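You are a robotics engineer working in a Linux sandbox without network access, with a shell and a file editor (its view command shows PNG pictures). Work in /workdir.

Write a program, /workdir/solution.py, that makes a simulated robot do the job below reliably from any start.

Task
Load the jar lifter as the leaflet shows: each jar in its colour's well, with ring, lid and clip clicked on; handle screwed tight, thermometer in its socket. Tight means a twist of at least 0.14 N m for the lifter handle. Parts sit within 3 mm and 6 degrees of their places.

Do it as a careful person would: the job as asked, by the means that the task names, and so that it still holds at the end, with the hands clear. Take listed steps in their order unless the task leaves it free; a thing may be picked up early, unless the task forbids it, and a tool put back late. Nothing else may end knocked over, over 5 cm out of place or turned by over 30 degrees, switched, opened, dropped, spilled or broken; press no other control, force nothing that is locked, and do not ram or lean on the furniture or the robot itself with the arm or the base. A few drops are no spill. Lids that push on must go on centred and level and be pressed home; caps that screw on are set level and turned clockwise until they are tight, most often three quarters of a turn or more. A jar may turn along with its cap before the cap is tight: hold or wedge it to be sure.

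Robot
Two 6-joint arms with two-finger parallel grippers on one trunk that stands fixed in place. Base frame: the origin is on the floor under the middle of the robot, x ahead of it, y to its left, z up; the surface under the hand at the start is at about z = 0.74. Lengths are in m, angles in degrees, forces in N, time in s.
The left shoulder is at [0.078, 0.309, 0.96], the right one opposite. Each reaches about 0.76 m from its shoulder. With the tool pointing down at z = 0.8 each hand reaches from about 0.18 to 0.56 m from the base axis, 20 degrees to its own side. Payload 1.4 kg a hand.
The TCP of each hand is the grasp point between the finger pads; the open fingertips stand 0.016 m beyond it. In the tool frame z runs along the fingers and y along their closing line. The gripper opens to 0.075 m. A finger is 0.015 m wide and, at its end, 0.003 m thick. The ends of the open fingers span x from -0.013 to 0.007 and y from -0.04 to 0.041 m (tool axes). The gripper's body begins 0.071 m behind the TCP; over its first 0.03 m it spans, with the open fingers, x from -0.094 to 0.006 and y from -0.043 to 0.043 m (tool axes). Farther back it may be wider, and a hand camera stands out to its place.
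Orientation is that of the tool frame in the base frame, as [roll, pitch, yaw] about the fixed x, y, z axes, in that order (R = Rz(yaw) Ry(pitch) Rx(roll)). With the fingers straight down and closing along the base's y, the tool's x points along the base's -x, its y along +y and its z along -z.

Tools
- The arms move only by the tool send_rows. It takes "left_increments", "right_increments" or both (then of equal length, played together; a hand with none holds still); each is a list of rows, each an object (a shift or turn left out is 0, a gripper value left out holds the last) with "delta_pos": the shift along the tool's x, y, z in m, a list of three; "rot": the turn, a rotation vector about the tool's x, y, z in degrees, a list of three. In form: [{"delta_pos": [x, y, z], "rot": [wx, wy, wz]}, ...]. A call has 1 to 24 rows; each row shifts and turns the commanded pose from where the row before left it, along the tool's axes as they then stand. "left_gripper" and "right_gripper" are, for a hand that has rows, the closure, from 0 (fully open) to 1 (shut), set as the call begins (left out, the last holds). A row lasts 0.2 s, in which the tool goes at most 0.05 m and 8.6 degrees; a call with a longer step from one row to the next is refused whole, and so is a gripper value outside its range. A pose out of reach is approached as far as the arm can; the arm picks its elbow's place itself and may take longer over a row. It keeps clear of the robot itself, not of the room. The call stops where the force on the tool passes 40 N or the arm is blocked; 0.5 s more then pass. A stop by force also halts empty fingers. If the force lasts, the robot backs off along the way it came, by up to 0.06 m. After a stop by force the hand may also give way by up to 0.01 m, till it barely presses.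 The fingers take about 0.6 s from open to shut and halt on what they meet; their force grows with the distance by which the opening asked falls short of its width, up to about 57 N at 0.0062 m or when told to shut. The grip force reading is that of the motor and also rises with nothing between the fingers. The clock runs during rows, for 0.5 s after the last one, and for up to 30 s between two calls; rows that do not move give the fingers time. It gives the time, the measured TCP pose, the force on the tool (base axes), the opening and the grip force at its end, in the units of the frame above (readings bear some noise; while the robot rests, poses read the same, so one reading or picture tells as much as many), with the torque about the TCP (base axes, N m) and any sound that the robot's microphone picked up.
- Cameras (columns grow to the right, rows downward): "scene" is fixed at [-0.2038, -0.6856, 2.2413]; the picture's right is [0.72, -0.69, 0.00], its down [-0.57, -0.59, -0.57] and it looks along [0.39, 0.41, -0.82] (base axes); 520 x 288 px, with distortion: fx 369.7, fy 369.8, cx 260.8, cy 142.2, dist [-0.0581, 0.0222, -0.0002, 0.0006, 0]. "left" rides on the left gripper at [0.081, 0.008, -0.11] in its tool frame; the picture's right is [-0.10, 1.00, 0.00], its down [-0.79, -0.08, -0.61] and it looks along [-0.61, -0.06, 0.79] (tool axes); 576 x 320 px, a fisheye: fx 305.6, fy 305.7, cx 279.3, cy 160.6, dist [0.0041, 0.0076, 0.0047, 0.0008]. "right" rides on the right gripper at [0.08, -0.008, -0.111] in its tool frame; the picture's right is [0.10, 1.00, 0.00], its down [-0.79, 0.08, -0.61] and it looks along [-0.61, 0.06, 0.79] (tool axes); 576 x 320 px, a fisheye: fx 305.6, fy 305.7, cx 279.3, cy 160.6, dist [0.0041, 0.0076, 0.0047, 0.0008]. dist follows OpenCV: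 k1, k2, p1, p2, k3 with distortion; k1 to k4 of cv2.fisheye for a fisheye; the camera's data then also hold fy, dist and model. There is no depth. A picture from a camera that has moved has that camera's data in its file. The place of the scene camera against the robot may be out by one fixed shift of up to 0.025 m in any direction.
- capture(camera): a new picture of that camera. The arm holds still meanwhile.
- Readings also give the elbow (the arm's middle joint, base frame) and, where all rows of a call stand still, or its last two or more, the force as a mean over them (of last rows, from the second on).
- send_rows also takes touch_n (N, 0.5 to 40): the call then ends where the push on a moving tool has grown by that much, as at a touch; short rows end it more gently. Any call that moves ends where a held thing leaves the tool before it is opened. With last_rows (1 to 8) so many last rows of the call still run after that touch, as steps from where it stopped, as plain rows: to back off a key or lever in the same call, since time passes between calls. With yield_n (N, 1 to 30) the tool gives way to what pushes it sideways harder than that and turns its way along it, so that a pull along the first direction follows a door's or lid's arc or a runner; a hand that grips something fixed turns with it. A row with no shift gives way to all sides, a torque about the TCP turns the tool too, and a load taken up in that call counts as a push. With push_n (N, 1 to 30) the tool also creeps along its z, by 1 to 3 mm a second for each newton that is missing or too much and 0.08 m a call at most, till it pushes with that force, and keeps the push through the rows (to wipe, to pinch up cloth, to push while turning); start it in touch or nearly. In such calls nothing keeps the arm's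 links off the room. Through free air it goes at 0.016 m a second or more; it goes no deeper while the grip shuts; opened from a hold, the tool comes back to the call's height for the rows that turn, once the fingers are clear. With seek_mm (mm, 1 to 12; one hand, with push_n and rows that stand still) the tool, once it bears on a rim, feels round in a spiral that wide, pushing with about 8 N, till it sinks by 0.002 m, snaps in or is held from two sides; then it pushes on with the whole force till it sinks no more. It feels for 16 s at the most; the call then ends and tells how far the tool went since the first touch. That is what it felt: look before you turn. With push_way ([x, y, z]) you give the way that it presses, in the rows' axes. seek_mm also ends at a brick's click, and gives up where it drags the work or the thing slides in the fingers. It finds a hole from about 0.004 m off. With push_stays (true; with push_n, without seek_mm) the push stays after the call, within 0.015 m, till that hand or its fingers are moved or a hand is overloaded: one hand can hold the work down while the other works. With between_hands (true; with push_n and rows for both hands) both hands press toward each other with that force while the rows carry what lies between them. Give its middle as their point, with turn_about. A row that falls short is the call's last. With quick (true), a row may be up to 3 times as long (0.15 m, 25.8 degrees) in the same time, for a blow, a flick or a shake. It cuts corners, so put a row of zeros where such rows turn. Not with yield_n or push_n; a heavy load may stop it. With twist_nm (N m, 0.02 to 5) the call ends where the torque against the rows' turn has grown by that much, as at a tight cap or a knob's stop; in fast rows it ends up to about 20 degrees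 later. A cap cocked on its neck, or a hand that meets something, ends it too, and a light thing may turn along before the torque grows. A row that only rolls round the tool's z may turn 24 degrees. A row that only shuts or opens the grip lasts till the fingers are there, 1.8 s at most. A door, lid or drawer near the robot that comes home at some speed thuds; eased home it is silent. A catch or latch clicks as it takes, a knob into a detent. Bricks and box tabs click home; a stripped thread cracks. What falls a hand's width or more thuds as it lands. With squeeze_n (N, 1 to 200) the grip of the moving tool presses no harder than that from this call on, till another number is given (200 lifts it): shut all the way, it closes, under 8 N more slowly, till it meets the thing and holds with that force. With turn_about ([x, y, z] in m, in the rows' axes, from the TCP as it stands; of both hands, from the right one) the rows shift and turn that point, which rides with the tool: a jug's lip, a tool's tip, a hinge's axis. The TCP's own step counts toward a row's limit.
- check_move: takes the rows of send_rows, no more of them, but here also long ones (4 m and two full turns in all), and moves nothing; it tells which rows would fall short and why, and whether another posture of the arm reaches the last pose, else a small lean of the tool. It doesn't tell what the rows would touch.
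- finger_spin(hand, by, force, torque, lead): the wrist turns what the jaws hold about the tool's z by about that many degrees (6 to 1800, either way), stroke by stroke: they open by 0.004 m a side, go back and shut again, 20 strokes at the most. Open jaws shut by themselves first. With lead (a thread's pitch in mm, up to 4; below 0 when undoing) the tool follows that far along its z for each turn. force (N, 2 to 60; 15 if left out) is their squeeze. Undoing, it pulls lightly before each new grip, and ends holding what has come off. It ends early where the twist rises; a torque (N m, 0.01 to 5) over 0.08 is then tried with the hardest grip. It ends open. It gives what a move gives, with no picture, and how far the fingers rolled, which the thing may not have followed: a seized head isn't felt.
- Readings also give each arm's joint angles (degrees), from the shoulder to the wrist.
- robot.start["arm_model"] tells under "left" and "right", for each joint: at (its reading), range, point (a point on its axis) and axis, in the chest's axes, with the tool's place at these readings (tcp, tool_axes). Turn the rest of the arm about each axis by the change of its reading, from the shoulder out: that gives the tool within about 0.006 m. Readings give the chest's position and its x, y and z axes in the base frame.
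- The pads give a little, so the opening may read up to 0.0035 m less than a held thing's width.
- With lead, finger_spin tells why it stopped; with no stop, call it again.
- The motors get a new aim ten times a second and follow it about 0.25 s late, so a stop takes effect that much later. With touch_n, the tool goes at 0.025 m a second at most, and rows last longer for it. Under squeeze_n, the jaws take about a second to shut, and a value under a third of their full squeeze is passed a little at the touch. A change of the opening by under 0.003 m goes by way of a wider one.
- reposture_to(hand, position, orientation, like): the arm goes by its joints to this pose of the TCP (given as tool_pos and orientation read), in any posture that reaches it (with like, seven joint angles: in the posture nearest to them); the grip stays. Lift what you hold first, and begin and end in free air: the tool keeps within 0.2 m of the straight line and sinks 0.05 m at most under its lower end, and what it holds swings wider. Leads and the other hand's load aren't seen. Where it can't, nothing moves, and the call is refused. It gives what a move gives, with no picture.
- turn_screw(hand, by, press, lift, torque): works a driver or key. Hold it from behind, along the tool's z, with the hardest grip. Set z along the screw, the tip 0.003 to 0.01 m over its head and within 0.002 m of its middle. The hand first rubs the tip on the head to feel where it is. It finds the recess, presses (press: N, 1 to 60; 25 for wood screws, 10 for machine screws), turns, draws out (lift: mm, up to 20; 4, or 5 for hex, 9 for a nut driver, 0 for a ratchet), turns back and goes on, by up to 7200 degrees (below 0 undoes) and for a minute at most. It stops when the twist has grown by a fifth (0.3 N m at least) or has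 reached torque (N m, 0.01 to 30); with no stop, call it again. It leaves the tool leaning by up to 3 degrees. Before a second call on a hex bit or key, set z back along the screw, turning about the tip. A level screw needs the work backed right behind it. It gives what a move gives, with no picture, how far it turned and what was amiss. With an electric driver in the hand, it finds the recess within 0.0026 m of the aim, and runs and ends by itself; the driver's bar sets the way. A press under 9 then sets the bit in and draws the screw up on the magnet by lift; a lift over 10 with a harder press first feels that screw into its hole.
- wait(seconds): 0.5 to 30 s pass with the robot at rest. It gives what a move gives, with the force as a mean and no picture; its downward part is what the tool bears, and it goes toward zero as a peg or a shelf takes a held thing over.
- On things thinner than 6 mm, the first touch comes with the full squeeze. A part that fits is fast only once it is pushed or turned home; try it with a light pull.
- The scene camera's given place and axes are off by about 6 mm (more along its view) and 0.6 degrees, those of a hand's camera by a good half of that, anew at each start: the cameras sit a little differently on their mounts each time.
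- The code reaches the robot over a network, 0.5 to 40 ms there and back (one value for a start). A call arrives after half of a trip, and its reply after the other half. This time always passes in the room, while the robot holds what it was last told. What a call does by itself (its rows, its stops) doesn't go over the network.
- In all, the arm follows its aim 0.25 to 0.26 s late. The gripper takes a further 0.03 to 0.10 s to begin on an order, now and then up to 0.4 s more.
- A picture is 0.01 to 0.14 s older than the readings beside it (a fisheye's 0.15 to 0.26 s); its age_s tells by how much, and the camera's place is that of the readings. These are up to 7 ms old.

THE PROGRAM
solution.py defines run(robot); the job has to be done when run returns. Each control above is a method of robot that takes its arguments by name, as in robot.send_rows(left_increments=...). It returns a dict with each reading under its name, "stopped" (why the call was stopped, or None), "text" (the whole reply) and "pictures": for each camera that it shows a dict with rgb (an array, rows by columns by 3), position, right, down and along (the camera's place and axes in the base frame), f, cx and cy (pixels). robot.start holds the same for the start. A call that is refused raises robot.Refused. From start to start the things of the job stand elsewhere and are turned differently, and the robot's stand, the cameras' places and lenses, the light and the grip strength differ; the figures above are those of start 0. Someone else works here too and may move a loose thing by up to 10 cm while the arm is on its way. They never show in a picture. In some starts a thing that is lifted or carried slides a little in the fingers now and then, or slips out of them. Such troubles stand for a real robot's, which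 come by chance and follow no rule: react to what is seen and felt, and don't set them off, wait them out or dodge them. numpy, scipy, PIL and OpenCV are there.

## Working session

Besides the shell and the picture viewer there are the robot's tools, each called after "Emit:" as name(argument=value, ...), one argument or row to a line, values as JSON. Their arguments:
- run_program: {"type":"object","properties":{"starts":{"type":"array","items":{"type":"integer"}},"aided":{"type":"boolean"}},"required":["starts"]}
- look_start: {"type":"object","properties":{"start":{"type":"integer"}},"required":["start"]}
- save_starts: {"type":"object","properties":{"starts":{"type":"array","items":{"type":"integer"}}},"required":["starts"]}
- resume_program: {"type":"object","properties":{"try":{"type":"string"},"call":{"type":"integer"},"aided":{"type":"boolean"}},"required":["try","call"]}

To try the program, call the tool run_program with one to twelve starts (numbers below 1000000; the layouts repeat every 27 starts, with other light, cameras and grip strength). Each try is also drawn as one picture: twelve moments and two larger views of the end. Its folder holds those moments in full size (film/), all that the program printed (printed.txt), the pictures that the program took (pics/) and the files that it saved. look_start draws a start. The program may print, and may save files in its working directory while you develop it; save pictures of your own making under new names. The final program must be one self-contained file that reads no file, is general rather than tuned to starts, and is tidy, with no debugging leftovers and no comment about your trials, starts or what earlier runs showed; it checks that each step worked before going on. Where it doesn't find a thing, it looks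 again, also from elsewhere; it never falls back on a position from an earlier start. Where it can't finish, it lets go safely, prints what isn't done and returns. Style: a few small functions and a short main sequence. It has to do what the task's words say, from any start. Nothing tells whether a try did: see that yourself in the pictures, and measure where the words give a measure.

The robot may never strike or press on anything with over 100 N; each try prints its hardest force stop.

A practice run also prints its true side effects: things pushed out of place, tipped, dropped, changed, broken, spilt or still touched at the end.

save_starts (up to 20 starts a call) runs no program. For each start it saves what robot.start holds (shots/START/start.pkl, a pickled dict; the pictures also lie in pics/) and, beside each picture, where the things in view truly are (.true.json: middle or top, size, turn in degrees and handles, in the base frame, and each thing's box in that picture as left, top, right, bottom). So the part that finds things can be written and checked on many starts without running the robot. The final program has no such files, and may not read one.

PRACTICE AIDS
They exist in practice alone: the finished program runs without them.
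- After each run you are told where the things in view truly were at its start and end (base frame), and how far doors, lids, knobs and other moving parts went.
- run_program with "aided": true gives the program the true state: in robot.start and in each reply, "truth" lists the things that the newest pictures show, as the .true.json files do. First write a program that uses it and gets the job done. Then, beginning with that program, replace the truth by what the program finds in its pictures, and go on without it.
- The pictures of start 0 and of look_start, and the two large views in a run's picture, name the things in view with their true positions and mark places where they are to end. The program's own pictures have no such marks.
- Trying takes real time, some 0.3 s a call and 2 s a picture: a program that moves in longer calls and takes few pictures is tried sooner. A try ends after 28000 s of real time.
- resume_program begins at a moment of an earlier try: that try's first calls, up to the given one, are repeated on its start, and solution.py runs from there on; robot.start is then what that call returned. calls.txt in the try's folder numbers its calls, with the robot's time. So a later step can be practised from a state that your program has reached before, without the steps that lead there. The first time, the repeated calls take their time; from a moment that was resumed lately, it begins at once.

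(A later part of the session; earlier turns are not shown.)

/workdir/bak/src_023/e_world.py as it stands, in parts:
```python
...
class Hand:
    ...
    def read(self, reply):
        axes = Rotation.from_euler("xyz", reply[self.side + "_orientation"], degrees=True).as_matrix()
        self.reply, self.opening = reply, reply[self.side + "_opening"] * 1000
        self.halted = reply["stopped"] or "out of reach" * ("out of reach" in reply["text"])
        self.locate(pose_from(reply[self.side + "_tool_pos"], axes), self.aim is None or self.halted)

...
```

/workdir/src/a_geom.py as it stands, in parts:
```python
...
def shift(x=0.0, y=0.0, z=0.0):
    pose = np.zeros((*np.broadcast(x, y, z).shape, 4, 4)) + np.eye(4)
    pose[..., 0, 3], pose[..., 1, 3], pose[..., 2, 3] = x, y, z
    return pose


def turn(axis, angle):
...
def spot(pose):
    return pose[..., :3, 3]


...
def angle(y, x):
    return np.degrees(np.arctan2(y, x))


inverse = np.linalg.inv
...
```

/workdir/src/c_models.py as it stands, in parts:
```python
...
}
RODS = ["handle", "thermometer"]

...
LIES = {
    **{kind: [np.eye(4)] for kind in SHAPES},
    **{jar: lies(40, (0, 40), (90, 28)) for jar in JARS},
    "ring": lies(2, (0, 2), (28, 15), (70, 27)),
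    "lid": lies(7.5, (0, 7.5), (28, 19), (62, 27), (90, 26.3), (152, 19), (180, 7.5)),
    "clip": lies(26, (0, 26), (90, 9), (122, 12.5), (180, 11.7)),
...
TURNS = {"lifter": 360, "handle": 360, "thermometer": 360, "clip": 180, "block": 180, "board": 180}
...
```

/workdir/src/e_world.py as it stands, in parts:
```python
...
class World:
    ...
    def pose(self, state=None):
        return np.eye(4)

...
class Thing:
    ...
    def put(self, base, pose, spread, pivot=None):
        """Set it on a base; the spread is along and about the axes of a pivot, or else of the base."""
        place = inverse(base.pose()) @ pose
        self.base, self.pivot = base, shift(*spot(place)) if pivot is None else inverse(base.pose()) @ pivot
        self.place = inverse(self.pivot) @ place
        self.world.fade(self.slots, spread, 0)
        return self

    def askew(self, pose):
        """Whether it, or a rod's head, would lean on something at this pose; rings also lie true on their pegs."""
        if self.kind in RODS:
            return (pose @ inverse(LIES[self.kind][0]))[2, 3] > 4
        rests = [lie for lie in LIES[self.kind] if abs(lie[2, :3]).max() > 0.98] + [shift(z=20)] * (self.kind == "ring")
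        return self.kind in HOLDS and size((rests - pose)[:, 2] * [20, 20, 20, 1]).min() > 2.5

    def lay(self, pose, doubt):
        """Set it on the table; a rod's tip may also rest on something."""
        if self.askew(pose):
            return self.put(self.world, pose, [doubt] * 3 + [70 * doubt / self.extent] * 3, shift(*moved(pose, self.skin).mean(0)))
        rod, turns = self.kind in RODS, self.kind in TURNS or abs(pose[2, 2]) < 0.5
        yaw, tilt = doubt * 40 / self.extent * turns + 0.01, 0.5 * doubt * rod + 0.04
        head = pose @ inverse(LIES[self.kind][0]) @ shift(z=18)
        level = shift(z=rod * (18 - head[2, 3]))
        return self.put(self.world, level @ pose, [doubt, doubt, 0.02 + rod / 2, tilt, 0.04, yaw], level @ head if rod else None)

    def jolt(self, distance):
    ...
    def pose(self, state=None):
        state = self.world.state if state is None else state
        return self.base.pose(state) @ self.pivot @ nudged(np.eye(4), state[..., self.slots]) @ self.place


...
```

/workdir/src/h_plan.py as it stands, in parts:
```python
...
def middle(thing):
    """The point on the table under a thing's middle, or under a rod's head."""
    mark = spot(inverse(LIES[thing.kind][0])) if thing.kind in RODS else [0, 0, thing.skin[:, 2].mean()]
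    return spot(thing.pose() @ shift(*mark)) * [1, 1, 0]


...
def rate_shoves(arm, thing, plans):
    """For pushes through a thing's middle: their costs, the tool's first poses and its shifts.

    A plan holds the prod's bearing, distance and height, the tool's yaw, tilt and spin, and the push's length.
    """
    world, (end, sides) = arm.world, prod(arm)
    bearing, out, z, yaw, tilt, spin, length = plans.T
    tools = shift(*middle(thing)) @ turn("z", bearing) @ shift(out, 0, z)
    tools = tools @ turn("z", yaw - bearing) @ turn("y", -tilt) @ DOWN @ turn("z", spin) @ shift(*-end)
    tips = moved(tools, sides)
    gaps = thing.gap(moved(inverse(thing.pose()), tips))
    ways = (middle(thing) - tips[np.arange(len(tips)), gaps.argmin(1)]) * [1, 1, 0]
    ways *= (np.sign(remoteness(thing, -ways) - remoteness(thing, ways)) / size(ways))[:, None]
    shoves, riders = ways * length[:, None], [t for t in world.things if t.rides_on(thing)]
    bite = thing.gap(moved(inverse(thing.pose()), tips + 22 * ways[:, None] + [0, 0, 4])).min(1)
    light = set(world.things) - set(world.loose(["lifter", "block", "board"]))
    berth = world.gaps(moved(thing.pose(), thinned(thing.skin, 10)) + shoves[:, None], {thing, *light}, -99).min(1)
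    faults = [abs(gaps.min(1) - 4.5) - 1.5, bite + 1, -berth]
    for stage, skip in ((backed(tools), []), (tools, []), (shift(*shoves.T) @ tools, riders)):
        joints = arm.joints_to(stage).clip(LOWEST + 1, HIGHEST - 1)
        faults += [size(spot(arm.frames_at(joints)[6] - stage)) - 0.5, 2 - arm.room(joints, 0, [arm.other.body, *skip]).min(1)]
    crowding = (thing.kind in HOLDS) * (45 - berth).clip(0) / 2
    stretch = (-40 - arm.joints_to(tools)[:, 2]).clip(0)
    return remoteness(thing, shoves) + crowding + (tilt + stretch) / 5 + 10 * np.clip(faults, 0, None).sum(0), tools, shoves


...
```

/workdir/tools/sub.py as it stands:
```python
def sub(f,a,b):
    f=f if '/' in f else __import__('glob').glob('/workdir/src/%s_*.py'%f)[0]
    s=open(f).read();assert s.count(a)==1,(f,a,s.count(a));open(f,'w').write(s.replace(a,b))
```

```bash
cd /workdir && python3 - <<'E'
exec(open('/workdir/tools/sub.py').read())
sub('h','(tilt + stretch) / 5','(abs(tilt) + stretch) / 5')
sub('c','RODS = ["handle", "thermometer"]','RODS = {"handle": shift(z=132), "thermometer": shift(z=120)}  # and where their heads are')
sub('e','return (pose @ inverse(LIES[self.kind][0]))[2, 3] > 4','return ((pose - LIES[self.kind][0]) @ RODS[self.kind])[2, 3] > 4')
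sub('e','''        rod, turns = self.kind in RODS, self.kind in TURNS or abs(pose[2, 2]) < 0.5
        yaw, tilt = doubt * 40 / self.extent * turns + 0.01, 0.5 * doubt * rod + 0.04
        head = pose @ inverse(LIES[self.kind][0]) @ shift(z=18)
        level = shift(z=rod * (18 - head[2, 3]))
        return self.put(self.world, level @ pose, [doubt, doubt, 0.02 + rod / 2, tilt, 0.04, yaw], level @ head if rod else None)
''','''        yaw = doubt * 40 / self.extent * (self.kind in TURNS or abs(pose[2, 2]) < 0.5) + 0.01
        if self.kind not in RODS:
            return self.put(self.world, pose, [doubt, doubt, 0.02, 0.04, 0.04, yaw])
        head = pose @ RODS[self.kind] @ turn("z", angle(-pose[2, 0], pose[2, 1]))
        head[2, 3] = (LIES[self.kind][0] @ RODS[self.kind])[2, 3]
        return self.put(self.world, head @ inverse(RODS[self.kind]), [doubt, doubt, 0.5, doubt / 2, 0.04, yaw], head @ turn("x", -85))
''')
sub('h','''    mark = spot(inverse(LIES[thing.kind][0])) if thing.kind in RODS else [0, 0, thing.skin[:, 2].mean()]
    return spot(thing.pose() @ shift(*mark)) * [1, 1, 0]
''','''    return spot(thing.pose() @ RODS.get(thing.kind, shift(z=thing.skin[:, 2].mean()))) * [1, 1, 0]
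''')
E
grep -n "LIES\[" src/*.py | cut -c1-170; diff bak/src_030/e_world.py src/e_world.py | head -60
```

```text
src/e_world.py:81:            return ((pose - LIES[self.kind][0]) @ RODS[self.kind])[2, 3] > 4
src/e_world.py:82:        rests = [lie for lie in LIES[self.kind] if abs(lie[2, :3]).max() > 0.98] + [shift(z=20)] * (self.kind == "ring")
src/e_world.py:93:        head[2, 3] = (LIES[self.kind][0] @ RODS[self.kind])[2, 3]
src/e_world.py:205:        heights = (self.thing.pose(self.states()) - LIES[self.thing.kind][0])[:, 2, 3]
src/g_find.py:62:            for lie, heights in itertools.product(LIES[thing.kind], ([0], [12, 24])):
src/g_find.py:63:                yield from itertools.islice(self.guesses(thing, lie, heights), 9 // len(LIES[thing.kind]) + 1)
src/g_find.py:65:            yield from itertools.islice(self.guesses(thing, LIES[thing.kind][0], [20, 0] if thing.kind == "ring" else [0]), 19)
src/h_plan.py:191:    for rank, lie in enumerate(LIES[part.kind]):
src/j_skills.py:172:            part.lay(part.pose() if over_lifter else shift(*middle(part)) @ LIES[part.kind][0], 5).fallen = True
79c79,81
<         """Whether it would lean on something at this pose; rings also lie true on their pegs."""
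---
>         """Whether it, or a rod's head, would lean on something at this pose; rings also lie true on their pegs."""
>         if self.kind in RODS:
>             return ((pose - LIES[self.kind][0]) @ RODS[self.kind])[2, 3] > 4
87,90c89,94
<         rod, turns = self.kind in RODS, self.kind in TURNS or abs(pose[2, 2]) < 0.5
<         yaw, tilt = doubt * 40 / self.extent * turns + 0.01, 0.5 * doubt * rod + 0.04
<         head = pose @ inverse(LIES[self.kind][0]) @ shift(z=18) if rod else None
<         return self.put(self.world, pose, [doubt, doubt, tilt / 2, tilt, 0.04, yaw], head)
---
>         yaw = doubt * 40 / self.extent * (self.kind in TURNS or abs(pose[2, 2]) < 0.5) + 0.01
>         if self.kind not in RODS:
>             return self.put(self.world, pose, [doubt, doubt, 0.02, 0.04, 0.04, yaw])
>         head = pose @ RODS[self.kind] @ turn("z", angle(-pose[2, 0], pose[2, 1]))
>         head[2, 3] = (LIES[self.kind][0] @ RODS[self.kind])[2, 3]
>         return self.put(self.world, head @ inverse(RODS[self.kind]), [doubt, doubt, 0.5, doubt / 2, 0.04, yaw], head @ turn("x", -85))
94,96c98,99
<         rod = self.kind in RODS
<         ways = [1, 1, rod / 7, rod / 2, 0, self.kind in TURNS] if self.base is self.world else [0.7, 0.07, 0.7, 0.3, 1.4, 0.3]
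<         self.world.fade(self.slots, distance * np.array(ways))
---
>         on_table, in_fingers = [1, 1, 0, (self.kind in RODS) / 2, 0, self.kind in TURNS], [0.7, 0.07, 0.7, 0.3, 1.4, 0.3]
>         self.world.fade(self.slots, distance * np.array(on_table if self.base is self.world else in_fingers))
119a123
>             self.merit *= size(self.z) < 5.5
132a137,140
>     def states(self):
>         """The filter's state for this fit, and that state changed a little by each of the six modes of doubt."""
>         return self.world.state + (self.z + np.eye(7, 6, -1) / 100) @ self.modes
> 
134,136c142,143
<         """Where points of the thing show, and how that changes with the six modes of doubt."""
<         z = self.z + np.eye(7, 6, -1) / 100
<         pixels = self.picture.project(moved(self.relative(self.world.state + z @ self.modes), points))
---
>         """Where points of the thing show, and how that changes with the modes."""
>         pixels = self.picture.project(moved(self.relative(self.states()), points))
192a200,201
>             if self.thing.kind in RODS:
>                 self.keep_above_table()
194a204,209
>     def keep_above_table(self):
>         heights = (self.thing.pose(self.states()) - LIES[self.thing.kind][0])[:, 2, 3]
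>         slopes = (heights[1:] - heights[0]) * 100
>         way = np.linalg.solve(self.information, slopes)
>         self.z = self.z - way * min(0, heights[0]) / (slopes @ way + 0.01)
> 
207c222
<     if match.seen > 0.15 and match.merit > 0.42 and size(match.z) < 5.5:
---
>     if match.seen > 0.15 and match.merit > 0.42:
```

```bash
cd /workdir && ./mk exp/none.py && wc -l src/*.py solution.py
```

```text
   140 src/a_geom.py
   135 src/b_shapes.py
    40 src/c_models.py
    88 src/d_vision.py
   274 src/e_world.py
   208 src/f_arms.py
    99 src/g_find.py
   250 src/h_plan.py
   136 src/i_look.py
   177 src/j_skills.py
   158 src/k_fit.py
    86 src/l_job.py
  1910 solution.py
  3701 total
```

```bash
cd /workdir && cat src/a_geom.py src/c_models.py src/g_find.py
```

```text
"""Load the jar lifter: handle, jars, rings, lids, clips, thermometer.

Lengths are in mm and angles in degrees; z is measured from the table top. A pose is a 4 x 4
matrix, and most functions take stacks of them. One Kalman filter holds the errors of both arms and
the poses of all things; each picture updates it by matching the things' edges.
"""
import collections
import copy
import functools
import itertools

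import cv2
import numpy as np
from scipy.optimize import differential_evolution
from scipy.spatial import ConvexHull
from scipy.spatial.transform import Rotation

# ---------------------------------------------------------------------------------------- poses


def shift(x=0.0, y=0.0, z=0.0):
    pose = np.zeros((*np.broadcast(x, y, z).shape, 4, 4)) + np.eye(4)
    pose[..., 0, 3], pose[..., 1, 3], pose[..., 2, 3] = x, y, z
    return pose


def turn(axis, angle):
    i, j = {"x": (1, 2), "y": (2, 0), "z": (0, 1)}[axis]
    pose = shift(np.zeros(np.shape(angle)))
    pose[..., i, i] = pose[..., j, j] = np.cos(np.radians(angle))
    pose[..., j, i] = np.sin(np.radians(angle))
    pose[..., i, j] = -pose[..., j, i]
    return pose


def nudged(pose, step):
    """The pose shifted by step[:3] and turned about its own origin by the vector step[3:]."""
    step = np.asarray(step, float)
    out = shift(*np.moveaxis(step[..., :3], -1, 0)) @ pose
    out[..., :3, :3] = Rotation.from_rotvec(step[..., 3:], degrees=True).as_matrix() @ pose[..., :3, :3]
    return out


def step_between(start, end):
    spin = Rotation.from_matrix(end[..., :3, :3] @ np.swapaxes(start[..., :3, :3], -1, -2))
    return np.concatenate([spot(end) - spot(start), spin.as_rotvec(degrees=True)], -1)


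def spot(pose):
    return pose[..., :3, 3]


def moved(pose, points):
    return points @ np.swapaxes(pose[..., :3, :3], -1, -2) + pose[..., None, :3, 3]


def size(vectors):
    return np.sqrt(np.einsum("...i,...i", vectors, vectors))


def angle(y, x):
    return np.degrees(np.arctan2(y, x))


inverse = np.linalg.inv
DOWN = turn("y", 180)

# ----------------------------------------------------------------------------------- kinematics

TABLE = 740.0
SHOULDER = {"left": np.array([60.0, 300, 220]), "right": np.array([60.0, -300, 220])}
AXES = "zyyyxz"
LINKS = [shift(20), shift(z=264), shift(245, 0, 60), shift(z=-74), shift(), shift(-44, 0, -166.3) @ DOWN]
LOWEST = np.array([-140, -80, -64, -175, -85, -115])
HIGHEST = np.array([140, 112, 75, -5, 85, 115])


def pose_from(position, axes):
    """A pose from the robot's readings, which are in metres from the floor."""
    pose = shift(*np.multiply(position, 1000) - [0, 0, TABLE])
    pose[:3, :3] = axes
    return pose


def frames(side, joints):
    """The frames of the six joints and, last, of the tool."""
    out = [shift(*SHOULDER[side])]
    for axis, link, joint in zip(AXES, LINKS, np.moveaxis(joints, -1, 0)):
        out[-1] = out[-1] @ turn(axis, joint)
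        out.append(out[-1] @ link)
    return out


def stance_for(side, tool):
    """The arm's heading, its wrist's reach and height, and the tool's spin, tilt and cant."""
    wrist = tool @ inverse(LINKS[5])
    x, y, z = np.moveaxis(spot(wrist) - SHOULDER[side], -1, 0)
    m = turn("z", -angle(y, x)) @ wrist
    pitch = np.arctan2(m[..., 0, 2], m[..., 2, 2])
    return np.stack([angle(y, x), np.hypot(x, y) - 20 + 74 * np.sin(pitch), z + 74 * np.cos(pitch),
                     angle(m[..., 1, 0], m[..., 0, 0]), angle(-m[..., 2, 0], size(m[..., :2, 0])),
                     angle(m[..., 2, 1], m[..., 2, 2])], -1)


def joints_at(stance):
    """Joint angles for a stance; out of reach, the elbow comes out past its limit."""
    heading, out, up, spin, tilt, cant = np.moveaxis(stance, -1, 0)
    upper, fore = 264, np.hypot(245, 60)
    bend = np.arccos(np.clip((out**2 + up**2 - upper**2 - fore**2) / (2 * upper * fore), -1, 1))
    shoulder = angle(out, up) - angle(fore * np.sin(bend), upper + fore * np.cos(bend))
    elbow, m = np.degrees(bend) - angle(245, 60), turn("z", spin) @ turn("y", tilt) @ turn("x", cant)
    return np.stack([heading, shoulder, elbow, angle(m[..., 0, 2], m[..., 2, 2]) - shoulder - elbow,
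                     angle(-m[..., 1, 2], size(m[..., 1, :2])), angle(m[..., 1, 0], m[..., 1, 1])], -1)


def joints_for(side, tool):
    return joints_at(stance_for(side, tool))


def slack(joints):
    """How far the joints are from the nearest limit."""
    return np.minimum(joints - LOWEST, HIGHEST - joints).min(-1)


def limited(joints):
    return np.clip(joints, LOWEST - 1, HIGHEST + 1)


def torques(chain, point, force):
    """Joint torques (N m) from a force (N) at a point."""
    return np.stack([np.sum(f[..., :3, "xyz".index(axis)] * np.cross(point - spot(f), force), -1)
                     for axis, f in zip(AXES, chain)], -1) / 1000


def weight_torques(chain):
    centres = spot(chain[2]), spot(chain[3]), spot(chain[6] @ shift(-41, 0, -120))
    return sum(torques(chain, centre, [0, 0, -weight]) * (np.arange(6) < bearers)
               for centre, weight, bearers in zip(centres, (12, 9, 9), (2, 3, 6)))


WELLS = {"green": (0, 62), "orange": (53.7, -31), "purple": (-53.7, -31)}
JARS = {"gooseberry jar": ("green", "green"), "apricot jar": ("orange", "apricot"), "plum jar": ("purple", "purple")}
SOCKET = (0, -78)
SHAPES = {
    "lifter": [Tube("grey", 98.3, 4, 12), Tube("any", 9, 12, 42, 3.9, SOCKET), Tube("any", 8.5, 12, 25.2),
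               Tube("any", 2.7, 25.2, 35.2), *(Tube(paint, 34.1, 12, 27.7, 29, at) for paint, at in WELLS.items())],
    **{jar: [Tube("glass", 28, 0, 70.6), Tube("any", 18.6, 73, 82.5), Fruit(paint, 18.6, 82.5, 82.5), Fruit(paint, 18, 2, 60)]
       for jar, (_, paint) in JARS.items()},
    "ring": [Tube("red", 28, 0, 4, 22.5)],
    "lid": [Tube("gold", 24, 12.2, 15), Tube("gold", 26.3, 0, 12.2), Tube("glass", 21.6, 0, 0.1)],
    "clip": [box("black", (-10.2, 10.2), (-7.5, 7.5), (26.4, 37.7)), box("steel", (-31.6, 31.6), (-9, 9), (26, 26.4)),
             box("any", (31.2, 31.6), (-9, 9), (0, 26)), box("any", (-31.6, -31.2), (-9, 9), (0, 26))],
    "handle": [Tube("any", 11.9, 142.3, 146), Tube("black", 15.8, 122, 142.3), Tube("steel", 6.8, 0, 122, 3.3)],
    "thermometer": [Tube("steel", 18.9, 113.2, 126), Tube("steel", 3, 0, 113.2)],
    "block": [box("brown", (-65, 65), (-35, 35), (0, 38))],
    "board": [box("brown", (-125, 125), (-36, 36), (0, 8)), *(Tube("any", 20.5, 8, 24, 0, (x, 0)) for x in (-86, 0, 86))],
    "shelf": [box("black", (-120, 140), (-460, 460), (90, 165))],
}
RODS = {"handle": shift(z=132), "thermometer": shift(z=120)}  # and where their heads are


def lies(middle, *ways):
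    """Poses that have a thing's middle over the origin, one for each tilt and height."""
    return [shift(z=height) @ turn("x", tilt) @ shift(z=-middle) for tilt, height in ways]


# How things come to lie, the usual way first; a rod's head counts as its middle.
LIES = {
    **{kind: [np.eye(4)] for kind in SHAPES},
    **{jar: lies(40, (0, 40), (90, 28)) for jar in JARS},
    "ring": lies(2, (0, 2), (28, 15), (70, 27)),
    "lid": lies(7.5, (0, 7.5), (28, 19), (62, 27), (90, 26.3), (152, 19), (180, 7.5)),
    "clip": lies(26, (0, 26), (90, 9), (122, 12.5), (180, 11.7)),
    "handle": lies(132, (85.8, 16.7)),
    "thermometer": lies(120, (82, 19.7)),
}
# After how many degrees each thing that isn't round looks the same again.
TURNS = {"lifter": 360, "handle": 360, "thermometer": 360, "clip": 180, "block": 180, "board": 180}
STOCK = ["lifter", *["ring"] * 3, "board", "block", *JARS, *["lid"] * 3, "handle", *["clip"] * 3, "thermometer"]

# -------------------------------------------------------------------------------- finding things

CELL = 4
TABLE_SPAN = np.array([(140, -720), (920, 720)])


class Finder:
    """Finds things on a part of the table, from the paints that some pictures show at each height."""

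    def __init__(self, world, pictures, span=TABLE_SPAN):
        self.world, self.pictures, self.rays = world, pictures, {}
        self.x, self.y = np.meshgrid(*(np.arange(*ends, CELL) for ends in np.transpose(span)), indexing="ij")
        self.nearness = [np.float32(500 / size(self.cells(25) - spot(p.camera))) ** 4 for p in pictures]

    def cells(self, height):
        return np.dstack([self.x, self.y, np.full(self.x.shape, height)])

    def unexplained(self, picture, sought):
        share = picture.free.astype(np.float32)
        for thing in self.world.things:
            for solid in thing.solids if thing.kind in STOCK and not thing.rides_on(sought) else ():
                share *= 1 - picture.cover(thing.pose(), [solid]) * picture.paint(solid.paint)
        return share

    def layer(self, paint, level):
        """How well each cell at a height shows a paint, mostly as the nearest cameras see it."""
        if level not in self.rays:
            self.rays[level] = [lookup(np.arange(p.free.size, dtype=np.int32).reshape(p.free.shape),
                                       p.pixels(self.cells(level * CELL))) for p in self.pictures]
        weights = [near * share.take(rays) for near, share, rays in zip(self.nearness, self.shares, self.rays[level])]
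        fits = (weight * p.paint(paint).take(rays) for weight, p, rays in zip(weights, self.pictures, self.rays[level]))
        layer = sum(fits, np.float32(0 * self.x)) / (sum(weights) + 0.1)
        if paint == "steel":  # wide grey areas are paper
            layer *= 1 - cv2.dilate(np.uint8(blurred(self.layer("grey", level), 6) > 0.62), np.ones((9, 9)))
        return layer

    def guesses(self, thing, lie, heights):
        """Poses where a thing's paints show on it and not beside it, the likeliest first."""
        yaws = np.arange(0, TURNS.get(thing.kind, 1) if abs(lie[2, 2]) > 0.99 else 360, 5 if thing.extent > 70 else 12)
        rests = (shift(z=heights)[:, None] @ turn("z", yaws) @ lie).reshape(-1, 4, 4)
        self.shares, layer = [self.unexplained(p, thing) for p in self.pictures], functools.cache(self.layer)
        rng, scores = np.random.default_rng(0), np.zeros((len(rests), *self.x.shape), np.float32)
        tops = {solid: solid.skin[solid.gap(solid.skin + lie[2, :3]) > 0.3] for solid in thing.solids}
        painted = [(solid, top) for solid, top in tops.items() if solid.paint in PAINTS and len(top)]
        for solid, top in painted:
            around = rng.choice(top, 400) + rng.normal(0, [12, 12, 0], (400, 3)) @ lie[:3, :3]
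            points = np.vstack([top[np.arange(24) * len(top) // 24], around[thing.gap(around) > 8][:24]])
            for score, cells in zip(scores, (moved(rests, points) / CELL).round().astype(int)):
                fits = [np.roll(layer(solid.paint, k), (-i, -j), (0, 1)) for i, j, k in cells]
                score += np.log(np.clip(sum(fits[:24]) / 24 - sum(fits[24:]) / 28, 0.02, 1)) / len(painted)
        while scores.max() > np.log(0.06):
            n, i, j = np.unravel_index(scores.argmax(), scores.shape)
            yield shift(self.x[i, j], self.y[i, j]) @ rests[n]
            alike = size(step_between(rests[n], rests) / [1, 1, 10, 1, 1, 30]) < 1
            scores[alike[:, None, None] & (np.hypot(self.x - self.x[i, j], self.y - self.y[i, j]) < 25)] = -9

    def candidates(self, thing):
        """A thing's known pose, then guesses: for its usual lie, or for any lie and height if it may have fallen."""
        if thing in self.world.things:
            yield thing.pose()
        if thing.fallen:
            for lie, heights in itertools.product(LIES[thing.kind], ([0], [12, 24])):
                yield from itertools.islice(self.guesses(thing, lie, heights), 9 // len(LIES[thing.kind]) + 1)
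        else:
            yield from itertools.islice(self.guesses(thing, LIES[thing.kind][0], [20, 0] if thing.kind == "ring" else [0]), 19)

    def check(self, thing):
        """Match a thing in the pictures that show it best, and tell how well it fits."""
        skin, fits, weights = moved(thing.pose(), thing.skin), [0], [0.2 if thing.askew(thing.pose()) else 0.03]
        views = [(lookup(p.free, p.pixels(skin)).mean() ** 2 * 400 / size(skin - spot(p.camera)).mean(), p) for p in self.pictures]
        for worth, picture in sorted(views, key=lambda view: -view[0])[:3]:
            self.world.fade(picture.hand.play, PLAY, 0)
            match = Match(picture, thing)
            fits, weights = fits + [match.merit], weights + [worth * match.seen**2]
            if match.merit > 0.42:
                match.accept()
            elif match.seen > 0.8:
                break
        skin = moved(thing.pose(), thing.skin)
        gaps = self.world.gaps(skin, [t for t in self.world.things if t.rides_on(thing) or t.kind not in STOCK], -5)
        return np.average(fits, weights=weights) * (np.mean(gaps < 2) < 0.5 and skin[:, 0].mean() > TABLE_SPAN[0, 0])

    def find(self, thing, doubt=5, least=0.52):
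        """Put a thing where it fits best; False, with nothing changed, if it fits nowhere."""
        world, best, most = self.world, None, least
        before = world.state, world.cov, dict(vars(thing))
        for n, pose in enumerate(self.candidates(thing)):
            merit = self.check(thing.lay(pose, doubt + thing.extent / 25))
            merit -= 0.2 * (thing.fallen and n > 0 and not 165 < middle(thing)[0] < 730)  # the table's edges mislead
            if merit > most:
                best, most = (world.state, world.cov, dict(vars(thing))), merit
            world.state, world.cov, thing.__dict__ = *before[:2], dict(before[2])
            if most > 0.58 + 0.15 / (1 + n) and not thing.fallen:
                break
        if best:
            world.state, world.cov, thing.__dict__ = best
            world.things += [thing] * (thing not in world.things)
        return bool(best)
```

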